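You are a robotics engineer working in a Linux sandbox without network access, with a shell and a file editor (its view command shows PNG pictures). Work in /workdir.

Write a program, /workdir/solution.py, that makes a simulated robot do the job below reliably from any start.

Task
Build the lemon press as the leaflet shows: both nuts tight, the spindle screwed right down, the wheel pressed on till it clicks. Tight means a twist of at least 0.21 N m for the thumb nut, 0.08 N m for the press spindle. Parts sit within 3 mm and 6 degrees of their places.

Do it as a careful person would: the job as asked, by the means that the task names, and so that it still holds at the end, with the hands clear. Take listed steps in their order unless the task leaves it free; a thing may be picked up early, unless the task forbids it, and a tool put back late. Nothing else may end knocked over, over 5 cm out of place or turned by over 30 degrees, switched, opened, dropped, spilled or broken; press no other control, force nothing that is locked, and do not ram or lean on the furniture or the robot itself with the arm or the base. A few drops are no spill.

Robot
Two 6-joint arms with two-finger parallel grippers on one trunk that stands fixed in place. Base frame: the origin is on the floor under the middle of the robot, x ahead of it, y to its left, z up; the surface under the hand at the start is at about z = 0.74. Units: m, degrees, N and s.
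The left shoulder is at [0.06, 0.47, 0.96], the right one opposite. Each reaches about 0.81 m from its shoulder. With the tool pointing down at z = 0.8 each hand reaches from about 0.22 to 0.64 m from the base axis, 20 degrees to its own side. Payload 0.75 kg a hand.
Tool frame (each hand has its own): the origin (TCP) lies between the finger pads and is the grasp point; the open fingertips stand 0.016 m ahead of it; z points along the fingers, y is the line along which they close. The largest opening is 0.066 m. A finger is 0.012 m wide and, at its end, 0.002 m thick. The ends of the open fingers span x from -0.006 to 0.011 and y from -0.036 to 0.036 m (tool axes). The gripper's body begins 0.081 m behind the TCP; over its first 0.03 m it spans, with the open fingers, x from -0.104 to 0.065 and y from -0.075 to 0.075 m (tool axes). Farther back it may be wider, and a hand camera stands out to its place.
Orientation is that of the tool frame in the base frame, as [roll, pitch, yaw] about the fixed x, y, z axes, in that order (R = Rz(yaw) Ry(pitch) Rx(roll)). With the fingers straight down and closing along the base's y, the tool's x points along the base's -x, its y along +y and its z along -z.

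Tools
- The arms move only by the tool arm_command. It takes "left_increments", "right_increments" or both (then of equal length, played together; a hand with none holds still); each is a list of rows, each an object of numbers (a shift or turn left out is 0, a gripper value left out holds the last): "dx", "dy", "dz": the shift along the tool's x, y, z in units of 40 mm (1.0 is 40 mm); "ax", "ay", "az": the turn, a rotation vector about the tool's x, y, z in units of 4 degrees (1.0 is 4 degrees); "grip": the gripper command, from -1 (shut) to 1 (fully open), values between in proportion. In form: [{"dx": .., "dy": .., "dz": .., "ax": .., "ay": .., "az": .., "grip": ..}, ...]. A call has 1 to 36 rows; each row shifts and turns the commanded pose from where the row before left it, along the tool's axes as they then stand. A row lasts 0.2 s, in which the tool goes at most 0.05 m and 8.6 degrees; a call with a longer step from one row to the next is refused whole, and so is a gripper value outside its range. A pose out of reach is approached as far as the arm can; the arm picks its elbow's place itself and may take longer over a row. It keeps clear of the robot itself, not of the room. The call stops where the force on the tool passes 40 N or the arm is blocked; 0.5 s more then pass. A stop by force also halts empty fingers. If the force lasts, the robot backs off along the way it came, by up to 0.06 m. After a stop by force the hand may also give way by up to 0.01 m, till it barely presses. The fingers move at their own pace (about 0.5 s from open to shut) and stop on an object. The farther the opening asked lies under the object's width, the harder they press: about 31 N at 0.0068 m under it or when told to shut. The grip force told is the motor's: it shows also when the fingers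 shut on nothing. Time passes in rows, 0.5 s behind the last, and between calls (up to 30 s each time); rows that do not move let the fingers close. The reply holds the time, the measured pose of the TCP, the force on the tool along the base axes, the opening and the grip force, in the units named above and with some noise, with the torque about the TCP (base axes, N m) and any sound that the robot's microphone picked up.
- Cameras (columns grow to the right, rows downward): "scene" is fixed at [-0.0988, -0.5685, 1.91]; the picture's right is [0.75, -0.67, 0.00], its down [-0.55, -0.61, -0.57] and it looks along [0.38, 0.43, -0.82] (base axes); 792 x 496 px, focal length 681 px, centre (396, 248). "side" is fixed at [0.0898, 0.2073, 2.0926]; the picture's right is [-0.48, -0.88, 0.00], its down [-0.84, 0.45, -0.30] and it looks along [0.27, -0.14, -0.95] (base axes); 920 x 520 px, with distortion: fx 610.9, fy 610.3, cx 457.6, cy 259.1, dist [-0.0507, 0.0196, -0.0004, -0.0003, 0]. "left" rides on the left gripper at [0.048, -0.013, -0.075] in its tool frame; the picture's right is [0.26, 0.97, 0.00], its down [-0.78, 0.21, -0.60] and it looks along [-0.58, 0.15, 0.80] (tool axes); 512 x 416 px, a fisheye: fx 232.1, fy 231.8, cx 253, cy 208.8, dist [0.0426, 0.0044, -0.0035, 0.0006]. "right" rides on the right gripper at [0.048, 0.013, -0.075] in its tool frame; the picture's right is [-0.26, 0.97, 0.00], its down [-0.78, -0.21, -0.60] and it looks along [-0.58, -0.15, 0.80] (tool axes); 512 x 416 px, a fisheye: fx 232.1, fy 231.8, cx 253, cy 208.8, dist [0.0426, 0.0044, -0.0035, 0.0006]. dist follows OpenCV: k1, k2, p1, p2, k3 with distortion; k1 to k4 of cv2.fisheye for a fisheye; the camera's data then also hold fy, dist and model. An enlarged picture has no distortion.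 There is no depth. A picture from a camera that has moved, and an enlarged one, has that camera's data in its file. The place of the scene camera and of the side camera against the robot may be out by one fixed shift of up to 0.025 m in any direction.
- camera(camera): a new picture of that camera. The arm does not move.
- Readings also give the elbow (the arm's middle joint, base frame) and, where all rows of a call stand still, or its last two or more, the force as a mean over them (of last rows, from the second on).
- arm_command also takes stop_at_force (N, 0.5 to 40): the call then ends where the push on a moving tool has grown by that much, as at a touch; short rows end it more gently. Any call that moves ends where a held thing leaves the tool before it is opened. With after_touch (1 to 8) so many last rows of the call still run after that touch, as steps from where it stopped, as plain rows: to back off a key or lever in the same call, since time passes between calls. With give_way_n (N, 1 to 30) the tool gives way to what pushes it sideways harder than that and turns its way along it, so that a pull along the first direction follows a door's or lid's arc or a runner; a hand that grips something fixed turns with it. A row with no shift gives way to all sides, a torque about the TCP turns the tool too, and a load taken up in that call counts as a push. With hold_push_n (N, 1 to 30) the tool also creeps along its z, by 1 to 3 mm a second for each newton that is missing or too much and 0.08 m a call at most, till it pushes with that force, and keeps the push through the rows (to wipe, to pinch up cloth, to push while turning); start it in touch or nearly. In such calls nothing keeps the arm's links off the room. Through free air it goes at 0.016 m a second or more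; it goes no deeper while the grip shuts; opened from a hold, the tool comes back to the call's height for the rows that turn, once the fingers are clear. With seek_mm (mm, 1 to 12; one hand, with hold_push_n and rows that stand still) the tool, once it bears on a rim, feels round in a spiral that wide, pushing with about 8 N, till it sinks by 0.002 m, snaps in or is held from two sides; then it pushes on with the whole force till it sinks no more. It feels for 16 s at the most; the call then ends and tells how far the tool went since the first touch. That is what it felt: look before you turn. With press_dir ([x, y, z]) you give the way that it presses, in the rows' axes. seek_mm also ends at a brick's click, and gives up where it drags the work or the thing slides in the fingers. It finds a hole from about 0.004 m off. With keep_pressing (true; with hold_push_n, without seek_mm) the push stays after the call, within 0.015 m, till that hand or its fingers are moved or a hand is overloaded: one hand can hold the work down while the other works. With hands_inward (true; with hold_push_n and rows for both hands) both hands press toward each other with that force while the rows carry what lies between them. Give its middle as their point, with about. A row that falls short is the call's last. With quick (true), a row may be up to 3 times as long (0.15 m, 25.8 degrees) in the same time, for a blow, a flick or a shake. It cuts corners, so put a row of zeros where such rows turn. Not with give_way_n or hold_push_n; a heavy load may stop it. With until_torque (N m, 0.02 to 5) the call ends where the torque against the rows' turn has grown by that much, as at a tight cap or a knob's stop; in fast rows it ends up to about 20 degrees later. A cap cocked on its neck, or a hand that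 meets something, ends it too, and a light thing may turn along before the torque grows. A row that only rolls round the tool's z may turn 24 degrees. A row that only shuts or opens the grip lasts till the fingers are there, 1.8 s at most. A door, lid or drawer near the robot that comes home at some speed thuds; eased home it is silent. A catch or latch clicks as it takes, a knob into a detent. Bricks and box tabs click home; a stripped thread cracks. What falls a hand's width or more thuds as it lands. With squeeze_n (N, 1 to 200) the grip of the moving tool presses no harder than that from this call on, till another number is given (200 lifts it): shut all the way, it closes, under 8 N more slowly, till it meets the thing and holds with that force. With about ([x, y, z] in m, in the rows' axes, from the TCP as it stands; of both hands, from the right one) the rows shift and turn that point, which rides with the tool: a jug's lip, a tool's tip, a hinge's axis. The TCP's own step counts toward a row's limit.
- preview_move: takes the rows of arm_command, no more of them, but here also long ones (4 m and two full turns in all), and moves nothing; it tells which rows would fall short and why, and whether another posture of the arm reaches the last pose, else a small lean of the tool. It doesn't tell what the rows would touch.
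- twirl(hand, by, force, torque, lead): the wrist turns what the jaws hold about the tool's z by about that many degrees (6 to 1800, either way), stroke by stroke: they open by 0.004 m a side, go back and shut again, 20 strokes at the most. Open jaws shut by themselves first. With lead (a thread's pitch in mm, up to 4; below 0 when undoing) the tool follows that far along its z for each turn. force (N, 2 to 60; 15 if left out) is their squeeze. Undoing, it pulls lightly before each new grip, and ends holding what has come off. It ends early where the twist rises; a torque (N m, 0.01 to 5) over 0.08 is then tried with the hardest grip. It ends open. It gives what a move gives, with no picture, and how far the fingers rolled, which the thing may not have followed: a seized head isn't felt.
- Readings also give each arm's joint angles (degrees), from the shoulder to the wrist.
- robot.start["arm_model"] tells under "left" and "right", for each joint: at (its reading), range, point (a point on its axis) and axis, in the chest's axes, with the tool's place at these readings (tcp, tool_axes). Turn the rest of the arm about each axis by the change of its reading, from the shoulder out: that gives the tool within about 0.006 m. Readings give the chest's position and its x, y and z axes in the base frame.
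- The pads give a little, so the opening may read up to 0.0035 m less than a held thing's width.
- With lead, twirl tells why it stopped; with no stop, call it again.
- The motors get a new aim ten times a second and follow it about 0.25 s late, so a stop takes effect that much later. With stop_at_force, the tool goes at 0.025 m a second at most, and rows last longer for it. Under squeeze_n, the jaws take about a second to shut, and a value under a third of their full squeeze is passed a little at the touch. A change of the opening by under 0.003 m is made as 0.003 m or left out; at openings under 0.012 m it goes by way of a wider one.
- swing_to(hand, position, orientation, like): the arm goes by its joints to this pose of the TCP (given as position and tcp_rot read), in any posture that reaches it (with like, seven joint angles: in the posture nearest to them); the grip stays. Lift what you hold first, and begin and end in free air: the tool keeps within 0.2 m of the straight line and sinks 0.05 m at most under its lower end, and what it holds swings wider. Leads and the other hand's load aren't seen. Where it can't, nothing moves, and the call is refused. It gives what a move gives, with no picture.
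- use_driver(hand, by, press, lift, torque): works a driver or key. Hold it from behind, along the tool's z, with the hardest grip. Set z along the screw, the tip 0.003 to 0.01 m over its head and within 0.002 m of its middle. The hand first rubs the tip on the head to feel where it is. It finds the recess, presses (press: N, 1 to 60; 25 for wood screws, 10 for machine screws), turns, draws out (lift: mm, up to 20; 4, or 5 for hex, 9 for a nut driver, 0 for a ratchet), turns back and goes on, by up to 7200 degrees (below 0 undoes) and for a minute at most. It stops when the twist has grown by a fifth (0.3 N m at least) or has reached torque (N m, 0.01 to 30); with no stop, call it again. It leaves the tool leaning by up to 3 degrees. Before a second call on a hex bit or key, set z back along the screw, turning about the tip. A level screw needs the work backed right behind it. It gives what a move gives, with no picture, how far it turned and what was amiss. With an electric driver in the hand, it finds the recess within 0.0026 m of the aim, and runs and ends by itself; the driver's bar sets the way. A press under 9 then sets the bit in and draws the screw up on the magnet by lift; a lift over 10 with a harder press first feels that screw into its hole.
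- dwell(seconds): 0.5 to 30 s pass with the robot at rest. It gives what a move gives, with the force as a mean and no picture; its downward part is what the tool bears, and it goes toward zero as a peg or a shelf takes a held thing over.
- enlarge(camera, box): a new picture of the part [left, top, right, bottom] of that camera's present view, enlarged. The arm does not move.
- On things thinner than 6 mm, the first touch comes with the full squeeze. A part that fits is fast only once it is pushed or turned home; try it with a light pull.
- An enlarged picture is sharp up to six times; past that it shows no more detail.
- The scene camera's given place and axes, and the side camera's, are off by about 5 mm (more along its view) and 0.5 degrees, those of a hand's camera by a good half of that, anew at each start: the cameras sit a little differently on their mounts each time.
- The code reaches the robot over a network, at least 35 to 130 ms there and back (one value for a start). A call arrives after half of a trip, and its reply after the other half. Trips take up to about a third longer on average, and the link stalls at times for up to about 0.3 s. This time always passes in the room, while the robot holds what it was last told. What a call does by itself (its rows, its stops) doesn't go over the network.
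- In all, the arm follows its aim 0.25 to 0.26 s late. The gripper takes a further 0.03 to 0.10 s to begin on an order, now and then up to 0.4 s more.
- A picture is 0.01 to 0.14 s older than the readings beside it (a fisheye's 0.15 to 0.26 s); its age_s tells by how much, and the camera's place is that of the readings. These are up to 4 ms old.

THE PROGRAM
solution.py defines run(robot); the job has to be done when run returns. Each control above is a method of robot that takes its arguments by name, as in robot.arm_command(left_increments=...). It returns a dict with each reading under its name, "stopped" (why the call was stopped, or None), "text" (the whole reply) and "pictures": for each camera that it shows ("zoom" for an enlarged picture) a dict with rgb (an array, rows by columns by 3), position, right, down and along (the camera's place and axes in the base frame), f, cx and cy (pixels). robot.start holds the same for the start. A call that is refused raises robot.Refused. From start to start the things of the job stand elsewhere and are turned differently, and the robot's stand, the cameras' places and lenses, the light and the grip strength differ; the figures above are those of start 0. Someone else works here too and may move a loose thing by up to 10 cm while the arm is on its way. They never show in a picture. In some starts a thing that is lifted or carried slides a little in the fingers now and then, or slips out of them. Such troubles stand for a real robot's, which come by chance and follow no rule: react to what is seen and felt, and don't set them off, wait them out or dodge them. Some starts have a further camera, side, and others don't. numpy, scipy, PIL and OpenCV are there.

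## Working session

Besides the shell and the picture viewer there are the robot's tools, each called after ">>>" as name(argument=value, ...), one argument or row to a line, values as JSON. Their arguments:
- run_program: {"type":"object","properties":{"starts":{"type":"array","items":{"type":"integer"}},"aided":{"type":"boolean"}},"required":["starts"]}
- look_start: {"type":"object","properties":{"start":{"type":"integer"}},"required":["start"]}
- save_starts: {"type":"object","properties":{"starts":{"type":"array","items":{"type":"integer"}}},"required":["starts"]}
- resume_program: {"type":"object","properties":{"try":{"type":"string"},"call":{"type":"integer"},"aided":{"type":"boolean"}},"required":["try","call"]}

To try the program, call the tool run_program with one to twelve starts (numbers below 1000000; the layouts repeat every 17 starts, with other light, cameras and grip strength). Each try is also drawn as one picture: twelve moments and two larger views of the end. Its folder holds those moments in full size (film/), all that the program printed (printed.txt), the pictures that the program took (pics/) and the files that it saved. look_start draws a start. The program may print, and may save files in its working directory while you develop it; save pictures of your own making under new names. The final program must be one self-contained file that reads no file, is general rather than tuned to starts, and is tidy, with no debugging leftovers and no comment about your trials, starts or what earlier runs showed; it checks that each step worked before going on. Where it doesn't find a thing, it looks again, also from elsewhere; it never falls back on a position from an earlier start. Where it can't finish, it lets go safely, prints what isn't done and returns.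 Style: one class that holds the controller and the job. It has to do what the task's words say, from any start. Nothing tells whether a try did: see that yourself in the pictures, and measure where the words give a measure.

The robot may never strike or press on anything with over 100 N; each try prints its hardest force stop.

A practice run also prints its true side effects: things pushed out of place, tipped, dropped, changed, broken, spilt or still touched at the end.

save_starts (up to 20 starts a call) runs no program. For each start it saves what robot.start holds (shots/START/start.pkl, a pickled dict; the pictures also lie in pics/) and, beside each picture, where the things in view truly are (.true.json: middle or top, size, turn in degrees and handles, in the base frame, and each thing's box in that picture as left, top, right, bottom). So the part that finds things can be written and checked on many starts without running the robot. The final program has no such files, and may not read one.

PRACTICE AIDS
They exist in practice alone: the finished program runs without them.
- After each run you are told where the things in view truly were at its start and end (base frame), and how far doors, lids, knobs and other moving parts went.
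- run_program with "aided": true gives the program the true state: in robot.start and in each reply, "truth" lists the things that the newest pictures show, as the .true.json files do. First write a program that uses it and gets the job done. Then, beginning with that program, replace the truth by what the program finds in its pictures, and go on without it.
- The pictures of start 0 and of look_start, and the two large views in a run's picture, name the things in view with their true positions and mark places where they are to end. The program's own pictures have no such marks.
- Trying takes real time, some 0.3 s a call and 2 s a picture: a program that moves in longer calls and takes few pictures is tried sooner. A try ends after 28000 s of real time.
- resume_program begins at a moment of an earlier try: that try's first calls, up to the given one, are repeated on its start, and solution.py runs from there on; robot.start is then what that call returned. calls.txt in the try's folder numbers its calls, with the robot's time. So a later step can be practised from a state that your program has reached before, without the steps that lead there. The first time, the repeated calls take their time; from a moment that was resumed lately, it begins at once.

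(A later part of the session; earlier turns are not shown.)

```bash
cd /workdir && cat src/65_screw.py src/70_job.py final.py
```

```text
    # ----------------------------------------------------------------------------------------------- screwing

    @staticmethod
    def wound(arm):
        """How far the wrist has turned from the beginning of a stroke."""
        return arm.joints[5] * JOINT_SIGNS[arm.side][5] + STROKE / 2

    def stroke(self, arm, degrees, pace=23.0, **options):
        """Turns what the fingers hold and gives the twist that it then resists with."""
        reply = self.roll(arm, degrees, pace, **options)
        return max(reply[arm.side + "_ft_torque"][2], options.get("until_torque", 0) if reply["stopped"] else 0)

    def start_thread(self, arm, goal, seat):
        """Works the load down to its thread, gives it the first turn under a light push and opens the fingers."""
        body, seat = arm.held, seat @ turn("z", self.wound(arm))
        self.travel(arm, self.above(arm, goal, seat, goal.entry + HOVER))
        self.watch_load(arm, goal.marks)
        self.enter(arm, goal, seat)
        for height in np.arange(goal.entry - goal.lead_in - 3.5, goal.thread + 4, -3.5):
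            stage = self.above(arm, goal, seat, height)
            self.slide(arm, stage, 3)
            self.roll(arm, 60)
            self.roll(arm, -60)
            if self.where(arm)[2, 3] > stage[2, 3] + 4.5:
                self.back_out(arm, goal, seat, "sticks in its hole")
        if self.lower(arm, self.above(arm, goal, seat, goal.thread - 3), 3) > 6.5:
            self.back_out(arm, goal, seat, "sticks before its thread")
        self.roll(arm, STROKE, until_torque=0.2)
        self.watch_load(arm)
        height = (invert(self.where(goal.parent)) @ self.where(body))[2, 3]
        self.put(body, goal.parent, shift(*seat[:2, 3], height), [0.2, 0.2, 1, 0.2, 0.2, 0])
        arm.held = None
        self.slide(arm, self.where(arm))
        self.set_grip(arm, arm.grasp.opening)

    def take_thread(self, arm, body, goal, squeeze):
        """Winds the wrist back and shuts the fingers on a part that sits on its thread, wherever the hand is."""
        grasp = next(grasp for grasp in GRASPS[body.kind] if grasp.use == "twirl")

        def wound_back():
            pose = self.where(body) @ grasp.pose
            joints = self.line(arm, pose, pose, 1)[0]
            return pose @ turn("z", -joints[5] * JOINT_SIGNS[arm.side][5] - STROKE / 2)

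        if length(self.where(arm)[:3, 3] - wound_back()[:3, 3]) > 12:
            self.park(self.other(arm))
            self.close_in(arm, body, Record(**dict(vars(grasp), pose=invert(self.where(body)) @ wound_back())))
        if arm.opening < grasp.width + 4:
            self.set_grip(arm, grasp.opening)
        self.renew_aim(arm)
        sunk = wound_back()[2, 3] - self.where(arm)[2, 3]
        if sunk > 0.5:
            self.slide(arm, shift(z=sunk + 1) @ self.where(arm), 2, rest=1)
        self.roll(arm, -self.wound(arm), rest=2)
        self.loosen(body, [0, 0, 1 + goal.pitch / 2, 0, 0, 0])
        if not self.sight(self.look(arm), body):
            self.let_go(arm, grasp.opening)
            self.lost = body
            raise self.Trouble(f"the {body.kind} is not on its thread")
        self.settle(arm, wound_back(), 0.9, height=0.6)
        self.set_grip(arm, 0, squeeze_n=squeeze)
        if abs(arm.opening + 1 - grasp.width) > 3:
            self.let_go(arm, grasp.opening)
            raise self.Trouble(f"the fingers missed the {body.kind}")

    def catch_thread(self, arm, body, goal):
        """Lifts a part that has slid past the start of its thread, and lets it down on that slowly."""
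        for height in (goal.thread + 4, goal.thread - 3):
            before = self.where(arm)
            self.slide(arm, shift(z=goal.seat[2, 3] + height - body.pose[2, 3]) @ before, 1.2, rest=1)
            body.pose = shift(z=self.where(arm)[2, 3] - before[2, 3]) @ body.pose
        self.loosen(body, [0, 0, 2, 0, 0, 0])

    def screw_home(self, body, goal):
        """Runs a part down its thread with a light grip, then tightens it in small steps, well past its torque."""
        arm = self.arms[min(goal.sides, key=lambda side: length(self.where(body)[:3, 3] - SHOULDER[side]))]
        try:
            for _ in range(int(1.5 * goal.thread / goal.pitch * 360 / STROKE) + 3):
                self.take_thread(arm, body, goal, LIGHT_GRIP)
                near = body.pose[2, 3] < goal.seat[2, 3] + 2 + goal.pitch
                if self.stroke(arm, STROKE, 12 if near else 23, until_torque=0.13) >= 0.13:
                    break
            else:
                self.catch_thread(arm, body, goal)
                raise self.Trouble(f"the {body.kind} does not come to its stop")
            self.take_thread(arm, body, goal, goal.grip)
            twists = []
            while len(twists) < 13 and max(twists, default=0) < goal.torque + 0.13:
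                twists.append(self.stroke(arm, 2))
            self.roll(arm, (arm.joints - arm.aim)[5] * JOINT_SIGNS[arm.side][5])
        finally:
            self.set_grip(arm, 2 * body.shape.half[0] + 14, squeeze_n=HARD_GRIP)
        if body.pose[2, 3] > goal.seat[2, 3] + 3 or max(twists) < goal.torque + 0.06:
            raise self.Trouble(f"the {body.kind} is not tight")
        self.let_go(arm, arm.opening)

    # ---------------------------------------------------------------------------------------------- searching

    def view_from(self, arm, pose):
        self.park(self.other(arm))
        self.travel(arm, pose, None if arm.held else WIDEST)
        return self.look(arm)

    def scan(self, stations):
        """Views of the table from those stations at which the hands have room."""
        poses = [(self.arms[side], shift(x, sign * y, z) @ turn("y", 180 - tilt) @ turn("z", sign * twist))
                 for side, sign in zip(BOTH, (-1, 1)) for x, y, z, tilt, twist in stations]
        return [self.view_from(arm, pose) for arm, pose in poses
                if self.room(arm, pose, WIDEST, self.obstacles(*self.arms.values()), arm.held) > 20]

    def survey(self):
        """Finds the parts and what else stands on the table, and calibrates the arms on them.
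        A part that stays hidden is searched for again when its turn comes."""
        views, missing = [], [body for body in self.bodies if body.kind in RESTINGS and body.parent is None]
        for stations in STATIONS:
            if missing:
                views += self.scan(stations)
                for view in views[::2]:
                    self.revisit(view)
                    for finger in view.camera.parent.fingers:
                        self.observe(view, finger)
                missing = [body for body in missing if not self.find(body, views, RESTINGS[body.kind][:1])]
        if self.is_missing(self.base):
            raise self.Trouble("the base cannot be found")
        self.map_clutter(views)

    def look_round(self, spot):
        """Views of a spot from up to three sides, by the hand that is nearer to it."""
        arm, views = min(self.arms.values(), key=lambda arm: length(spot - SHOULDER[arm.side]) + 150 * bool(arm.held)), []
        for twist in (0, 70, -70):
            poses = [leaning(arm.side, spot, tilt, twist) @ shift(z=-distance) for distance in (140, 210, 280) for tilt in range(0, 49, 12)]
            pose = next((pose for pose in poses if self.effort(arm, [pose]) < np.inf
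                         and self.room(arm, pose, WIDEST, self.obstacles(arm), arm.held) > 25), None)
            if pose is not None:
                views.append(self.view_from(arm, pose))
        return views

    def count_sightings(self, views, test, *arguments):
        count = 0
        for view in views:
            self.revisit(view)
            count += test(view, *arguments)
        self.revisit(self.latest)
        return count

    def search_near(self, body, pose, restings):
        """Looks for a body round a pose: where it is believed to be, in the places made for it, and anywhere else."""
        spot = place_points(pose, body.shape.middle) * [1, 1, 0] + (TABLE + 30) * UP
        views = self.look_round(spot)
        if body.parent is None and self.count_sightings(views, self.sight, body) > 1:
            return True
        for parent, seat in body.places:
            if length(self.where(parent)[:3, 3] - spot) < 200:
                self.put(body, parent, seat, np.zeros(6))
                if not self.count_sightings(views, self.sight, self.root_of(parent)):
                    self.search(self.root_of(parent))
                if self.count_sightings(views, self.confirm, body, *SEAT_DOUBTS) > 1:
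                    return True
        self.put(body, None, AWAY, np.zeros(6))
        body.rise = RISE
        return self.find_anyhow(body, views, restings)

    def search(self, body):
        """Looks for a body near where it last was, then all over the table."""
        if not self.is_missing(body):
            body.last_seen = self.where(body)
        restings = RESTINGS[body.kind]
        if body.last_seen is not None:
            restings = [(turn("z", yaw_of(body.last_seen @ invert(resting)) - period / 2) @ resting, period) for resting, period in restings]
            if self.search_near(body, body.last_seen, restings):
                return
        if not any(self.find_anyhow(body, self.scan(stations), restings) and self.search_near(body, body.pose, restings)
                   for stations in STATIONS):
            raise self.Trouble(f"the {body.kind} cannot be found")
        skin = self.skin_of(body, body.pose)[0]
        own = cKDTree(skin[:, :2]).query(self.clutter[:, :2])[0] < 22
        if self.clutter[own, 2].max(initial=0) < skin[:, 2].max() + 60:
            self.clutter = self.clutter[~own]

    # ------------------------------------------------------------------------------------------------ the base

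    def base_path(self, target, bend):
        """Poses of the base on its way to a target; the bend tells how late it moves sideways."""
        start = self.where(self.base)
        step = np.r_[target[:2, 3] - start[:2, 3], yaw_of(invert(start) @ target)]
        return [on_table(*np.r_[start[:2, 3], yaw_of(start)] + step * [share, share ** bend, share ** bend])
                for share in np.linspace(0, 1, 25)]

    def awkwardness(self, pose, most_overhang=21):
        """How badly a base at this pose suits the arms: the left works upright all over the pan, the right at its rod."""
        left, right = (arm.parent.pose[:2, 3] for arm in self.arms.values())
        left, right, rod = length(np.array([pose[:2, 3] - left, pose[:2, 3] - right, (pose @ shift(ROD_OFFSET))[:2, 3] - right]))
        overhang = self.front - place_points(pose, self.base.shape.corners[:12])[:, 0].min()
        return (2 * max(0, left - 535) + 0.5 * max(0, right - 570) + 2 * max(0, overhang + 8) + 0.5 * abs(yaw_of(pose) + 90)
                + 20 * max(0, left - 565) + 10 * max(0, rod - 565) + 8 * max(0, overhang - most_overhang))

    def plan_base(self):
        """The way to the handiest place that the base can be drawn to without meeting anything but the nuts."""
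        others = cKDTree(self.obstacles(self.base, *self.nuts, *self.arms.values())[:, :2])
        outline = self.base.shape.points[self.base.shape.points[:, 2] < 2]
        least = min(5, others.query(place_points(self.where(self.base), outline)[:, :2])[0].min() - 1)
        targets = [on_table(*pose) for pose in itertools.product(range(320, 460, 4), range(-40, 170, 4), range(-120, -59, 10))]
        best, best_cost = None, np.inf
        for cost, target in sorted(((self.awkwardness(target, 13), target) for target in targets), key=lambda pair: pair[0]):
            if cost >= best_cost:
                break
            spare = others.query(place_points(target, outline)[:, :2])[0].min()
            cost += 2 * max(0, 25 - spare)
            if spare > 5 and cost < best_cost:
                for path in (self.base_path(target, bend) for bend in (1, 2.5, 0.5)):
                    if others.query(np.vstack([place_points(pose, outline)[:, :2] for pose in path]))[0].min() > least:
                        best, best_cost = path, cost
                        break
        if best is None:
            raise self.Trouble("there is no room for the base within reach")
        return best

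    def rod_grasp(self, arm, path):
        """The grasp of the rod on an arm's side that serves all along the base's way."""
        points = self.obstacles(*self.arms.values(), self.base)
        own = self.skin_of(self.base, path[0])[0]
        grasps = [grasp for grasp in GRASPS["base"] if (grasp.pose[0, 3] > 0) == (arm.side == "right")]
        efforts = [self.effort(arm, self.pick_poses(path[0] @ grasp.pose, 0) + self.pick_poses(path[-1] @ grasp.pose, 0))
                   + abs((path[0] @ grasp.pose)[0, 0]) for grasp in grasps]
        for k in np.argsort(efforts)[:np.isfinite(efforts).sum()]:
            pose, opening = path[0] @ grasps[k].pose, grasps[k].opening
            if (self.room(arm, pose, opening, own) > 4 and min(self.room(arm, at, opening, points) for at in self.pick_poses(pose, 0)) > 6
                    and self.room(arm, pose, opening, self.obstacles(arm, self.base)) > 25):
                return grasps[k]
        raise self.Trouble("the base's rods are out of reach")

    def draw_base_near(self):
        """Clears the nuts out of the way and draws the base by both rods to where the hands can work upright."""
        path = self.plan_base()
        if self.awkwardness(self.where(self.base)) < self.awkwardness(path[-1]) + 22:
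            return
        swept = [place_points(pose, self.base.shape.skin[::20])[:, :2] for pose in path[::3] + [on_table(self.front + 95, 10, 90)]]
        self.nuts.sort(key=lambda nut: -self.where(nut)[1, 3])
        for nut, side in zip(self.nuts, BOTH):
            if min(length(points - self.where(nut)[:2, 3]).min() for points in swept) < 40:
                self.set_aside(nut, self.goal_for(nut, None, None, sides=[side]), swept)
        arms = list(self.arms.values())
        self.park(*arms)
        try:
            for arm in arms:
                arm.grasp = self.rod_grasp(arm, path)
                self.close_in(arm, self.base, arm.grasp)
            grips = [invert(self.where(self.base)) @ self.where(arm) for arm in arms]
            path = [pose @ pose_of(share * twist_between(path[0], self.where(self.base))) for pose, share in zip(path, np.linspace(1, 0, len(path)))]
            self.play([(arm, self.aims_along(arm, [self.line(arm, pose @ grip, pose @ grip, 1)[0] for pose in path]))
                       for arm, grip in zip(arms, grips)])
            self.play([(arm, np.linspace(arm.aim, arm.aim + self.line(arm, path[-1] @ grip, path[-1] @ grip, 1)[0] - arm.joints, 4))
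                       for arm, grip in zip(arms, grips)])
        finally:
            holding = [arm for arm in arms if 2 < arm.opening < 12]
            if len(holding) == 2:
                left, right = (place_points(self.where(arm), np.array([3, 0, 4.1])) for arm in arms)
                self.put(self.base, None, on_table(*(left + right)[:2] / 2, np.arctan2(*(right - left)[1::-1]) / RADIAN),
                         FLAT * [2, 2, 0, 0, 0, 1])
            for arm in holding:
                self.play([(arm, [arm.joints + self.leads(arm, arm.joints).mean(axis=0)])])
                self.let_go(arm, arm.grasp.opening)
        for arm in arms:
            if not self.sight(self.look(arm), self.base):
                self.lost = self.base
                raise self.Trouble("the base is not where it was drawn to")
        if self.awkwardness(self.where(self.base)) > self.awkwardness(path[-1]) + 30:
            raise self.Trouble("the base has not come along")

    # ------------------------------------------------------------------------------------------------- the job

    def fit_pan(self):
        """The base is drawn near before the pan goes on, and again after it, as the pan may have been in its way."""
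        self.persist(self.draw_base_near)
        self.persist(self.carry, self.pan, self.goal_for(self.pan, self.base, shift(z=PLATE_TOP), entry=8, marks=[self.base]))
        self.persist(self.draw_base_near)

    def fit_staves(self):
        for stave, angle in zip(self.staves, range(90, 450, 36)):
            seat = turn("z", angle) @ shift(POCKET_RADIUS, 0, PAN_FLOOR) @ turn("z", 90)
            self.persist(self.carry, stave, self.goal_for(stave, self.pan, seat, entry=BOSS_TOP - PAN_FLOOR, marks=[self.base, self.pan],
                                                          play=[0.4, 0.4, 0.1, 0.5, 0.5, 1.5]))

    def fit_hoop(self):
        seat = shift(z=PAN_FLOOR + STAVE_LENGTH + 3 - HOOP_HEIGHT)
        self.persist(self.carry, self.hoop, self.goal_for(self.hoop, self.pan, seat, entry=12, drop=5, marks=[self.base, self.pan],
                                                          play=[0.7, 0.7, 0.2, 0.2, 0.2, 0]))

    def fit_ram(self):
        self.persist(self.carry, self.ram, self.goal_for(self.ram, self.pan, shift(z=BOSS_TOP), entry=54, slack=2.8,
                                                         marks=[self.base, self.pan, self.hoop], play=[0.8, 0.8, 0.2, 0.1, 0.1, 0]))

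    def fit_tubes(self):
        for tube, x in zip(self.tubes, (-ROD_OFFSET, ROD_OFFSET)):
            self.persist(self.carry, tube, self.goal_for(tube, self.base, shift(x, 0, PLATE_TOP), entry=ROD_TOP - PLATE_TOP,
                                                         marks=[self.base, self.pan]))

    def fit_beam(self):
        height = PLATE_TOP + TUBE_LENGTH
        self.persist(self.carry, self.beam, self.goal_for(self.beam, self.base, shift(z=height), entry=ROD_TOP - height,
                                                          marks=[self.base, self.pan, *self.tubes], play=[0.3, 0.3, 0.2, 0.2, 0.1, 0.2]))

    def fit_nuts(self):
        height = PLATE_TOP + TUBE_LENGTH + BEAM_HEIGHT
        for nut, x, side in zip(self.nuts, (-ROD_OFFSET, ROD_OFFSET), BOTH):
            goal = self.goal_for(nut, self.base, shift(x, 0, height), entry=ROD_TOP - height, lead_in=4.5, thread=8.7,
                                 uses=["twirl"], sides=[side], marks=[self.base, self.beam], finish=self.start_thread,
                                 pitch=1.25, torque=0.21, grip=HARD_GRIP)
            self.persist(self.carry, nut, goal)
            self.persist(self.screw_home, nut, goal)

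    def offer(self, arm, goal, seat):
        """The load stays where it is, for the other hand to take."""

    def bring_spindle(self, goal):
        """The spindle lies on its side, so the right hand takes it by the thread and offers its collar to the left.
        If it sits askew in the left hand, that hands it back first."""
        left, meeting = self.arms["left"], shift(self.where(self.base)[0, 3], 0, TABLE + 205) @ turn("x", -45)
        if not self.seated(self.spindle, goal) and not self.plan(self.spindle, self.where(self.spindle), goal):
            for side in BOTH if left.held is self.spindle else ["right"]:
                self.carry(self.spindle, self.goal_for(self.spindle, None, meeting, uses=["offer"], sides=[side], finish=self.offer))
        self.carry(self.spindle, goal)

    def fit_spindle(self):
        height = PLATE_TOP + BOSS_TOP + RAM_HEIGHT + THREAD_LENGTH
        goal = self.goal_for(self.spindle, self.base, shift(z=height), entry=PLATE_TOP + TUBE_LENGTH + BEAM_HEIGHT + THREAD_LENGTH - height,
                             thread=10.0, uses=["twirl"], sides=["left"], marks=[self.base, self.beam], finish=self.start_thread,
                             pitch=2.0, torque=0.08, grip=LIGHT_GRIP)
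        self.persist(self.bring_spindle, goal)
        self.persist(self.screw_home, self.spindle, goal)

    def press_on(self, arm, goal, seat):
        """Sets the load on its peg and presses ever harder until it clicks."""
        body = arm.held
        self.enter(arm, goal, seat)
        self.lower(arm, self.above(arm, goal, seat, 2))
        try:
            for force in (8, 13, *range(17, 40, 3)):
                if goal.loose:
                    self.push(arm, self.where(body)[:3, 3], force)
                    goal.loose = not self.has_clicked()
        except self.Trouble:
            goal.loose = not self.has_clicked()
        self.push(arm, self.where(body)[:3, 3], 0)
        if goal.loose:
            raise self.Trouble(f"the {body.kind} does not click")
        self.release(arm, goal, seat)
        self.check_seat(arm, body, goal)

    def has_clicked(self):
        return "snap" in self.latest.heard or "click" in self.latest.heard

    def fit_wheel(self):
        self.persist(self.carry, self.wheel, self.goal_for(self.wheel, self.spindle, shift(z=COLLAR_HEIGHT), entry=STUB_TOP - COLLAR_HEIGHT,
                                                           loose=True, marks=[self.base, self.beam, self.spindle], finish=self.press_on))

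    def stand_down(self):
        """Puts down what the hands still hold and takes them clear."""
        for arm in self.arms.values():
            try:
                if arm.held and arm.opening > 0.2:
                    self.put_down(arm)
                elif arm.opening < 12:
                    self.let_go(arm, 30)
                arm.held = None
                self.park(arm)
            except self.Trouble as trouble:
                print(f"The {arm.side} hand is not clear: {trouble}.")

    def build(self):
        """Goes through the leaflet's steps and tells what is not done, should one of them fail."""
        steps = [("finding the parts", self.survey), ("the pan", self.fit_pan), ("the staves", self.fit_staves),
                 ("the hoop", self.fit_hoop), ("the ram", self.fit_ram), ("the tubes", self.fit_tubes), ("the beam", self.fit_beam),
                 ("the nuts", self.fit_nuts), ("the spindle", self.fit_spindle), ("the wheel", self.fit_wheel)]
        try:
            while steps:
                steps[0][1]()
                del steps[0]
            print("The press is built.")
        except self.Trouble as trouble:
            print(f"Stopped because {trouble}. Not done: {', '.join(name for name, _ in steps)}.")
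        self.stand_down()
def run(robot):
    PressBuilder(robot).build()
```

```bash
cd /workdir && cat t74.py ed.py cfg.py dev1.py build.py m2.sh && cat t66.py
```

```text
from case import *
import os
ims=[]
for f in sys.argv[1:]:
    b, body, views, rest = load_case(f)
    if not b.find(body,views,rest[:2]): print(f,'none'); continue
    xy=body.pose[:2,3]; recall=b.remember(); out=[]
    for R,_ in rest[:2]:
        sh=[]
        for v in views:
            recall(); b.revisit(v); b.put(body,None,on_table(*xy)@R,FLAT*1.); ft=b.fit(v,body); sh.append(ft.share if ft else 0)
        out.append(np.array(sh))
    ring=[]
    for v in views:
        recall(); b.revisit(v); tc=invert(b.where(v.camera)); b.put(body,None,on_table(*xy)@rest[1][0],FLAT*1.); ft=b.fit(v,body)
        if ft is None: continue
        pts,tan=b.edges(v,body.shape,ft.pose,b.screens(v.camera,body)); k=np.abs(length(pts[:,:2])-10)<1
        if k.sum()<3: continue
        px=b.project(v.picture,place_points(ft.pose,pts[k])); d,s=b.match_edges(v,px,b.pixel_normals(v,ft.pose,pts[k],tan[k]),1.0); ring.append(np.mean(s*(np.abs(d)<1.2)))
    print(os.path.basename(f)[:-4],'up',out[0],'inv',out[1],f'diff {np.mean(out[1]-out[0]):.2f} ring',np.array(ring))
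    v=views[0]; b.revisit(v); c=np.int32(b.project(v.picture,place_points(invert(b.where(v.camera)),np.r_[xy,748.]))).clip(25,[487,391])
    ims.append(cv2.resize(v.picture['rgb'][c[1]-25:c[1]+25,c[0]-25:c[0]+25,::-1],(120,120),interpolation=cv2.INTER_CUBIC))
while len(ims)%10: ims.append(ims[0]*0)
cv2.imwrite('v/a.png',np.vstack([np.hstack(ims[i:i+10]) for i in range(0,len(ims),10)]))
def sub(f,a,b,n=1):
    p='/workdir/src/'+f if not f.startswith('/') else f; s=open(p).read(); assert s.count(a)>=1,(f,a[:60]); assert n!=1 or s.count(a)==1,('many',f,a[:60]); open(p,'w').write(s.replace(a,b))
def method(f,name,text):
    """replace a whole method (incl. decorator) by text"""
    import re
    p='/workdir/src/'+f; s=open(p).read()
    m=re.search(r'(    @staticmethod\n)?    def '+name+r'\(.*?(?=\n    (?:@|def |# ---)|\Z)',s,re.S); assert m,name
    open(p,'w').write(s[:m.start()]+(text.strip('\n')+'\n' if text else '')+s[m.end()+(0 if text else 1):])
RESUME=None
STEPS='survey fit_pan fit_staves fit_hoop fit_ram fit_tubes fit_beam fit_nuts fit_spindle fit_wheel stand_down'.split()
import functools,io
def P(T): return np.round(np.r_[T[:3,3],Rotation.from_matrix(T[:3,:3]).as_euler('ZYX',True)],1)
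def brief(x):
    if isinstance(x,Record):
        if hasattr(x,'side'): return x.side[0].upper()
        if hasattr(x,'kind'): return x.kind
        if hasattr(x,'cost') and hasattr(x,'arm'): return f'<{x.arm.side} cost {x.cost:.2f} tilt {angle_between(x.pick[:3,2],-UP):.0f}/{angle_between(x.put[:3,2],-UP):.0f} {x.grasp.use}>'
        return '.'
    if isinstance(x,np.ndarray): return str(P(x)) if x.shape==(4,4) else str(x.round(1)) if x.size<7 else '#'
    if isinstance(x,(float,np.floating)): return f'{x:.2f}'
    if isinstance(x,(list,tuple)): return '('+','.join(map(brief,x))+')' if len(x)<5 else '#'
    return str(x)[:40]
DEPTH=[0]
def traced(name,extra=None,head=False,quiet=False):
    f=getattr(PressBuilder,name)
    def g(s,*a,**k):
        if head: log(' '*DEPTH[0]+f'[{len(s.robot.rec)-1} t{s.robot.t:.0f}]>',name,*map(brief,a))
        DEPTH[0]+=head; t0=time.process_time(); pre=extra(s,a,None) if extra else None
        try: r=f(s,*a,**k)
        except PressBuilder.Trouble as e:
            if not getattr(e,'told',0): log(' '*DEPTH[0]+'TROUBLE',name,e); e.told=1
            raise
        finally: DEPTH[0]-=head
        dt=time.process_time()-t0
        if not head and not(quiet and r is None): log(' '*DEPTH[0]+f'[{len(s.robot.rec)-1}]',name,*[brief(x) for x in a if isinstance(x,Record) and hasattr(x,'kind')],'->',brief(r) if not isinstance(r,dict) else '',extra(s,a,pre) if extra else '',f'cpu{dt:.1f}' if dt>.6 else '')
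        return r
    setattr(PressBuilder,name,g)
def x_conf(s,a,pre):
    if pre is None: s.obs=[]; return invert(s.where(a[0].camera))@s.where(a[1])@shift(*a[1].shape.middle)
    T=invert(s.where(a[0].camera))@s.where(a[1])@shift(*a[1].shape.middle); return f'{twist_between(pre,T).round(1)} {s.obs}'
def x_move(s,a,pre): return 1 if pre is None else f'miss {(s.where(a[0])-a[1])[:3,3].round(1)} calls {len(s.robot.rec)-s.n0}' if 1 else 0
def x_move(s,a,pre):
    if pre is None: return len(s.robot.rec)
    return f'miss {(s.where(a[0])-a[1])[:3,3].round(1)} n{len(s.robot.rec)-pre}'
_obs,_res=PressBuilder.observe,PressBuilder.resemblance
def obs(s,v,b): r=_obs(s,v,b); s.__dict__.setdefault('obs',[]).append(round(float(r),2)); return r
def res(s,v,b): r=_res(s,v,b); s.__dict__.setdefault('obs',[]).append([round(float(x),2) for x in r]); return r
PressBuilder.observe,PressBuilder.resemblance=obs,res
for n in 'put_down look_round pick put_in set_aside search recover survey draw_base_near check_seat line_up close_in'.split()+[n for n in 'start_thread screw_home press_on offer hand_over'.split() if hasattr(PressBuilder,n)]: traced(n,head=True)
traced('confirm',x_conf); traced('settle',x_move); traced('lower',x_move); traced('travel',x_move); traced('plan',quiet=True); traced('stroke',lambda s,a,p:1 if p is None else f'wound {s.wound(a[0]):.0f}'); traced('take_thread',lambda s,a,p:1 if p is None else f'z {a[1].pose[2,3]:.1f} tcp {(invert(s.where(a[1]))@s.where(a[0]))[:3,3].round(1)}'); [traced(n,lambda s,a,p: 1 if p is None else P(s.where(a[0]))) for n in ('find','find_anyhow')]
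def x_push(s,a,p):
    if p is None: return 1
    r=s.robot.rec[-1]; arm=a[0]
    return f"F {r[arm.side+'_force']} T {r[arm.side+'_ft_torque']} lead {(arm.aim-arm.joints).round(2)} tcp {P(s.where(arm))} load {P(invert(s.where(s.base))@s.where(arm.held)) if arm.held else ''} "+' | '.join(l for l in r['text'].splitlines() if not l.startswith(('left','right','chest','time')))
traced('push',x_push); traced('set_grip',lambda s,a,p: 1 if p is None else f'open {a[0].opening:.1f} f {a[0].grip_force}'); traced('plan_base',lambda s,a,p:1)
_look=PressBuilder.look
def look(s,arm):
    v=_look(s,arm); s.robot.rec[-1]['belief']=[(b.kind,s.where(b)) for b in s.bodies]; return v
PressBuilder.look=look
def state(b):
    r=b.robot; b.robot=None
    for a in b.arms.values():
        if getattr(a,'view',None): a.view.slopes={}; a.view.colours={}
    d=pickle.dumps({k:v for k,v in b.__dict__.items()}); b.robot=r; return d
def run(robot):
    spy=Spy(robot); b=PressBuilder(spy); t0=time.time(); steps=STEPS
    if RESUME:
        fresh=b.bodies; b.__dict__.update(pickle.load(open(RESUME,'rb'))); b.robot=spy; b.note(robot.start)
        for x,y in zip(b.bodies,fresh): x.shape=y.shape
    try:
        for name in steps:
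            spy.tag=name if isinstance(name,str) else 'x'; log('=====',name,len(spy.rec)-1,'t',spy.t,'real',round(time.time()-t0),'cpu',round(time.process_time()))
            if name=='draw_base_near': b.persist(b.draw_base_near)
            elif isinstance(name,str): getattr(b,name)()
            else: name(b)
            open(f'after_{spy.tag}_{len(spy.rec)-1}.pkl','wb').write(state(b))
        print('DONE')
    except Exception as e: log(traceback.format_exc()); print('EXC',spy.tag,repr(e))
    spy.save(); print('real',round(time.time()-t0),'robot',spy.t)
import glob,sys
def core(): return ''.join(open(f).read() for f in sorted(glob.glob('/workdir/src/*.py')))
if __name__=='__main__':
    s=core(); open('/workdir/core.py','w').write(s)
    if len(sys.argv)>1: open('/workdir/solution.py','w').write(s+''.join('\n\n'+open(f).read() for f in sys.argv[1:]))
export OMP_NUM_THREADS=1 OPENBLAS_NUM_THREADS=1; python3 build.py; A=("$@"); h=$(( (${#A[@]}+1)/2 ))
(python3 mock.py "${A[@]:0:$h}" > v/o1.txt 2>&1 & sleep 1; python3 mock.py "${A[@]:$h}" > v/o2.txt 2>&1; wait); cat v/o1.txt v/o2.txt
# mock: a part dropped at random spots near where it was picked: t66.py kind resting n lay/..
from mock import *
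import copy
kind,ri,n=sys.argv[1],int(sys.argv[2]),int(sys.argv[3])
start=pickle.load(open('cases/start.pkl','rb')); fresh=PressBuilder(Record(start=start)); rng=np.random.default_rng(2)
order='fit_pan fit_staves fit_hoop fit_ram fit_tubes fit_beam fit_nuts fit_spindle fit_wheel'.split()
step=next(s for s in order if kind in s)
import os
for p in sys.argv[4:]:
    c=f'cases/pre_{step}_{os.path.basename(p)}'
    if not os.path.exists(c):
        b,_=mock(p,order[:order.index(step)]); pickle.dump(b.__dict__,open(c,'wb'))
    for k in range(n):
        b=Mock.__new__(Mock); b.__dict__.update(pickle.load(open(c,'rb'))); b.note_=[]
        for x,y in zip(b.bodies,fresh.bodies): x.shape=y.shape
        x=[x for x in b.bodies if x.kind==kind][0]; T=b.where(x); tree=cKDTree(b.obstacles(x,*b.arms.values())[:,:2])
        while True:
            xy=T[:2,3]+(b.where(b.base)[:2,3]-T[:2,3])*rng.uniform(0,.7)+rng.normal(0,50,2); P_=on_table(*xy,rng.uniform(0,360))@RESTINGS[kind][ri][0]
            pts=place_points(P_,x.shape.skin)
            if tree.query(pts[:,:2])[0].min()>3 and pts[:,0].min()>b.front: break
        gap=tree.query(pts[:,:2])[0].min()
        b.put(x,None,P_,np.zeros(6)); x.rise=RISE; t0=time.time()
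        try: getattr(b,step)(); r='ok'
        except PressBuilder.Trouble as e: r='TROUBLE '+str(e)
        print(os.path.basename(p),xy.round(),f'gap {gap:.0f} cpu {time.time()-t0:.0f}',' '.join(b.note_).replace('staveL0>0','s'),r,flush=True)
```

```bash
cd /workdir && cat mock.py case.py rp.py t70.py; ls cases | wc -l; ls cases | grep 024
```

```text
# kinematic mock: vision bypassed, layouts from a pickled belief
from off import *
import sys,traceback
class Mock(PressBuilder):
    def play(s,moves,opening=None,**o):
        n=0
        for arm,aims in moves:
            aims=list(aims); n=max(n,sum(len(s.rows_to(arm,a)) for a in aims)); arm.joints=aims[-1]
            if opening is not None: arm.opening=opening if opening>0 else s.width-1
        s.t+=.2*n+.6; s.latest=Record(stances=[(a.joints,a.opening) for a in s.arms.values()]); s.revisit(s.latest)
    def leads(s,arm,j): return np.zeros((2,6))
    def renew_aim(s,arm): pass
    def watch_load(s,*a): s.looks+=1
    def look(s,arm): s.looks+=1
    def confirm(s,*a): return True
    def close_in(s,arm,body,grasp): s.width=grasp.width; super().close_in(arm,body,grasp)
    def pick(s,arm,body,grasp):
        s.note_.append(f'{body.kind}{arm.side[0].upper()}{angle_between((s.where(body)@grasp.pose)[:3,2],-UP):.0f}'); super().pick(arm,body,grasp)
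    def line_up(s,arm,goal,seat,*a):
        super().line_up(arm,goal,seat,*a); s.note_[-1]+=f'>{angle_between(s.where(arm)[:3,2],-UP):.0f}'+('t' if goal.parent is None else '')
    def start_thread(s,arm,goal,seat): s.put_in(arm,goal,seat)
    def screw_home(s,*a): pass
    def press_on(s,arm,goal,seat): goal.loose=False; s.put_in(arm,goal,seat)
    def shows(s,*a): return True
    def persist(s,action,*a): return action(*a)
def mock(path,steps):
    b=Mock.__new__(Mock); b.__dict__.update(pickle.load(open(path,'rb'))); b.t=0; b.looks=0; b.note_=[]
    for a in b.arms.values(): a.aim=a.joints
    for x in b.bodies: x.__dict__.setdefault("places",[]); x.__dict__.setdefault("last_seen",None)
    t0=time.time()
    try:
        for n in steps:
            getattr(b,n)()
            if n=='fit_pan': T=b.where(b.base); b.note_.append(f'BASE({T[0,3]:.0f},{T[1,3]:.0f},{yaw_of(T):.0f};front {b.front:.0f})')
    except PressBuilder.Trouble as e: b.note_.append('TROUBLE '+str(e)); b.tb=traceback.format_exc()
    return b,f"t{b.t:.0f} looks{b.looks} cpu{time.time()-t0:.0f} "+' '.join(b.note_).replace('staveL0>0 ','s')
if __name__=='__main__':
    exec(open('cfg.py').read())
    for p in sys.argv[1:]: print(p.split('/')[-1],mock(p,STEPS[1:])[1],flush=True)
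from off import *
import sys
np.set_printoptions(precision=2,suppress=True,linewidth=200)
def load_case(f):
    d,body,views,restings=pickle.load(open(f,'rb')); b=PressBuilder.__new__(PressBuilder); b.__dict__.update(d)
    fresh=PressBuilder(Record(start=pickle.load(open('/workdir/cases/start.pkl','rb'))))
    for x,y in zip(b.bodies,fresh.bodies): assert x.kind==y.kind; x.shape=y.shape
    for v in views: v.image=cv2.GaussianBlur(v.picture['rgb'].astype(np.float32),(0,0),0.7)
    return b,body,views,RESTINGS[body.kind]
def why(b,body,views,restings,talk=True):
    C=sorted((g for v in views for g in sum((b.candidates(v,body,*r) for r in restings),[])),key=lambda g:-g[0])
    for s,p,v in C[:14*talk]: print(round(float(s),2),place_points(p,body.shape.middle).round(),p[:3,2],[v is w for w in views].index(True))
    ob,rs,ev=b.observe,b.resemblance,b.evidence; tr=[]
    b.observe=lambda *a:(tr.append(round(float(r:=ob(*a)),2)),r)[1]; b.resemblance=lambda *a:(tr.append(np.round(r:=rs(*a),2)),r)[1]
    def e(v,x):
        tr.clear(); r=ev(v,x)
        if tr and tr[0][0]>=.5 and talk: print([v is w for w in views].index(True),place_points(b.where(x),x.shape.middle).round(),b.where(x)[:3,2],round(float(r),2),*tr)
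        return r
    b.evidence=e; print('FOUND',b.find(body,views,restings),place_points(b.where(body),body.shape.middle).round(),b.where(body)[:3,2])
if __name__=='__main__':
    for f in sys.argv[1:]:
        if f!='-q': print(f); why(*load_case(f),'-q' not in sys.argv)
# replay a run (own solution.py) up to a call and dump the belief: rp.py run call -> cases/state_run_call.pkl ; load_state() gives it with the present core
import sys,pickle,glob,re,types,numpy as np,cv2
def dump(run,end):
    D=f'/workdir/runs/{run}'; src=open(D+'/solution.py').read(); src=src[:src.index('import pickle, time, traceback')]
    m=types.ModuleType('old'); sys.modules['old']=m; exec(src,m.__dict__); rec=pickle.load(open(D+'/rec.pkl','rb'))
    steps='survey fit_pan fit_staves fit_hoop fit_ram fit_tubes fit_beam fit_nuts fit_spindle fit_wheel stand_down'.split()
    k,name,f=max((int(x.group(2)),x.group(1),f) for f in glob.glob(D+'/after_*') for x in [re.search(r'after_(\w+)_(\d+).pkl',f)] if int(x.group(2))<=end); K=[k]
    class Stop(Exception): pass
    class R:
        Refused=KeyError
        def __getattr__(s,n):
            def g(**a):
                K[0]+=1
                if K[0]>=len(rec) or K[0]>end: raise Stop
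                r=dict(rec[K[0]]); assert r['call']==n,(K,n,r['call']); r['pictures']={c:dict(p,rgb=cv2.imdecode(p['rgb'],1)) for c,p in r['pictures'].items()}; return r
            return g
    b=m.PressBuilder.__new__(m.PressBuilder); b.__dict__.update(pickle.load(open(f,'rb'))); b.robot=R()
    try:
        for n in steps[steps.index(name)+1:]: getattr(b,n)()
    except (Stop,m.PressBuilder.Trouble,AssertionError) as e: print('end',K,repr(e))
    b.robot=None
    for a in b.arms.values(): a.view.slopes={}; a.view.colours={}
    pickle.dump(b.__dict__,open(f'/workdir/cases/state_{run}_{end}.pkl','wb'))
def load_state(run,end,cls=None):
    import os,core
    f=f'/workdir/cases/state_{run}_{end}.pkl'
    if not os.path.exists(f): dump(run,end)
    cls=cls or core.PressBuilder; b=cls.__new__(cls); b.__dict__.update(pickle.load(open(f,'rb')))
    fresh=core.PressBuilder(core.Record(start=pickle.load(open('/workdir/cases/start.pkl','rb'))))
    for x,y in zip(b.bodies,fresh.bodies): x.shape=y.shape
    b.t=0; b.looks=0; b.note_=[]; return b
# find_anyhow on dumped cases
from case import *
import os
for f in sys.argv[1:]:
    b, body, views, rest = load_case(f); name=os.path.basename(f)[:-4]
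    if body.kind in('base','rack','stand') or len(b.clutter)<=len(PLATFORM): continue
    t0=time.time(); fd=b.find; es=b.edge_support; S=[]; T=[]
    def D(p): return f'{place_points(p,body.shape.middle).round().astype(int)} {p[:3,2].round(2)}'
    b.find=lambda *a:(S.append(r:=fd(*a)),S.append(D(body.pose)),r)[2]
    b.edge_support=lambda *a:(r:=es(*a),T.append((r,body.pose)))[0]
    ok=b.find_anyhow(body,views,rest)
    if S[0]>.9: continue
    E=[e for e,p in T if p is body.pose]
    print(name[:3],name[9:],len(views),f'{time.time()-t0:.0f}s flat {S[0]:.2f}',S[1] if S[0] else '','=>',D(body.pose) if ok else 'NONE',np.round(E,2),flush=True)
123
024_start89_nut_51.pkl
024_start90_spindle_847.pkl
024_start92_stave_188.pkl
024_start92_stave_218.pkl
024_start92_tube_590.pkl
024_start93_tube_599.pkl
024_start94_beam_532.pkl
024_start96_hoop_519.pkl
024_start96_stave_230.pkl
024_start97_stave_197.pkl
024_start97_stave_227.pkl
024_start98_tube_509.pkl
state_024_start91_156.pkl
```

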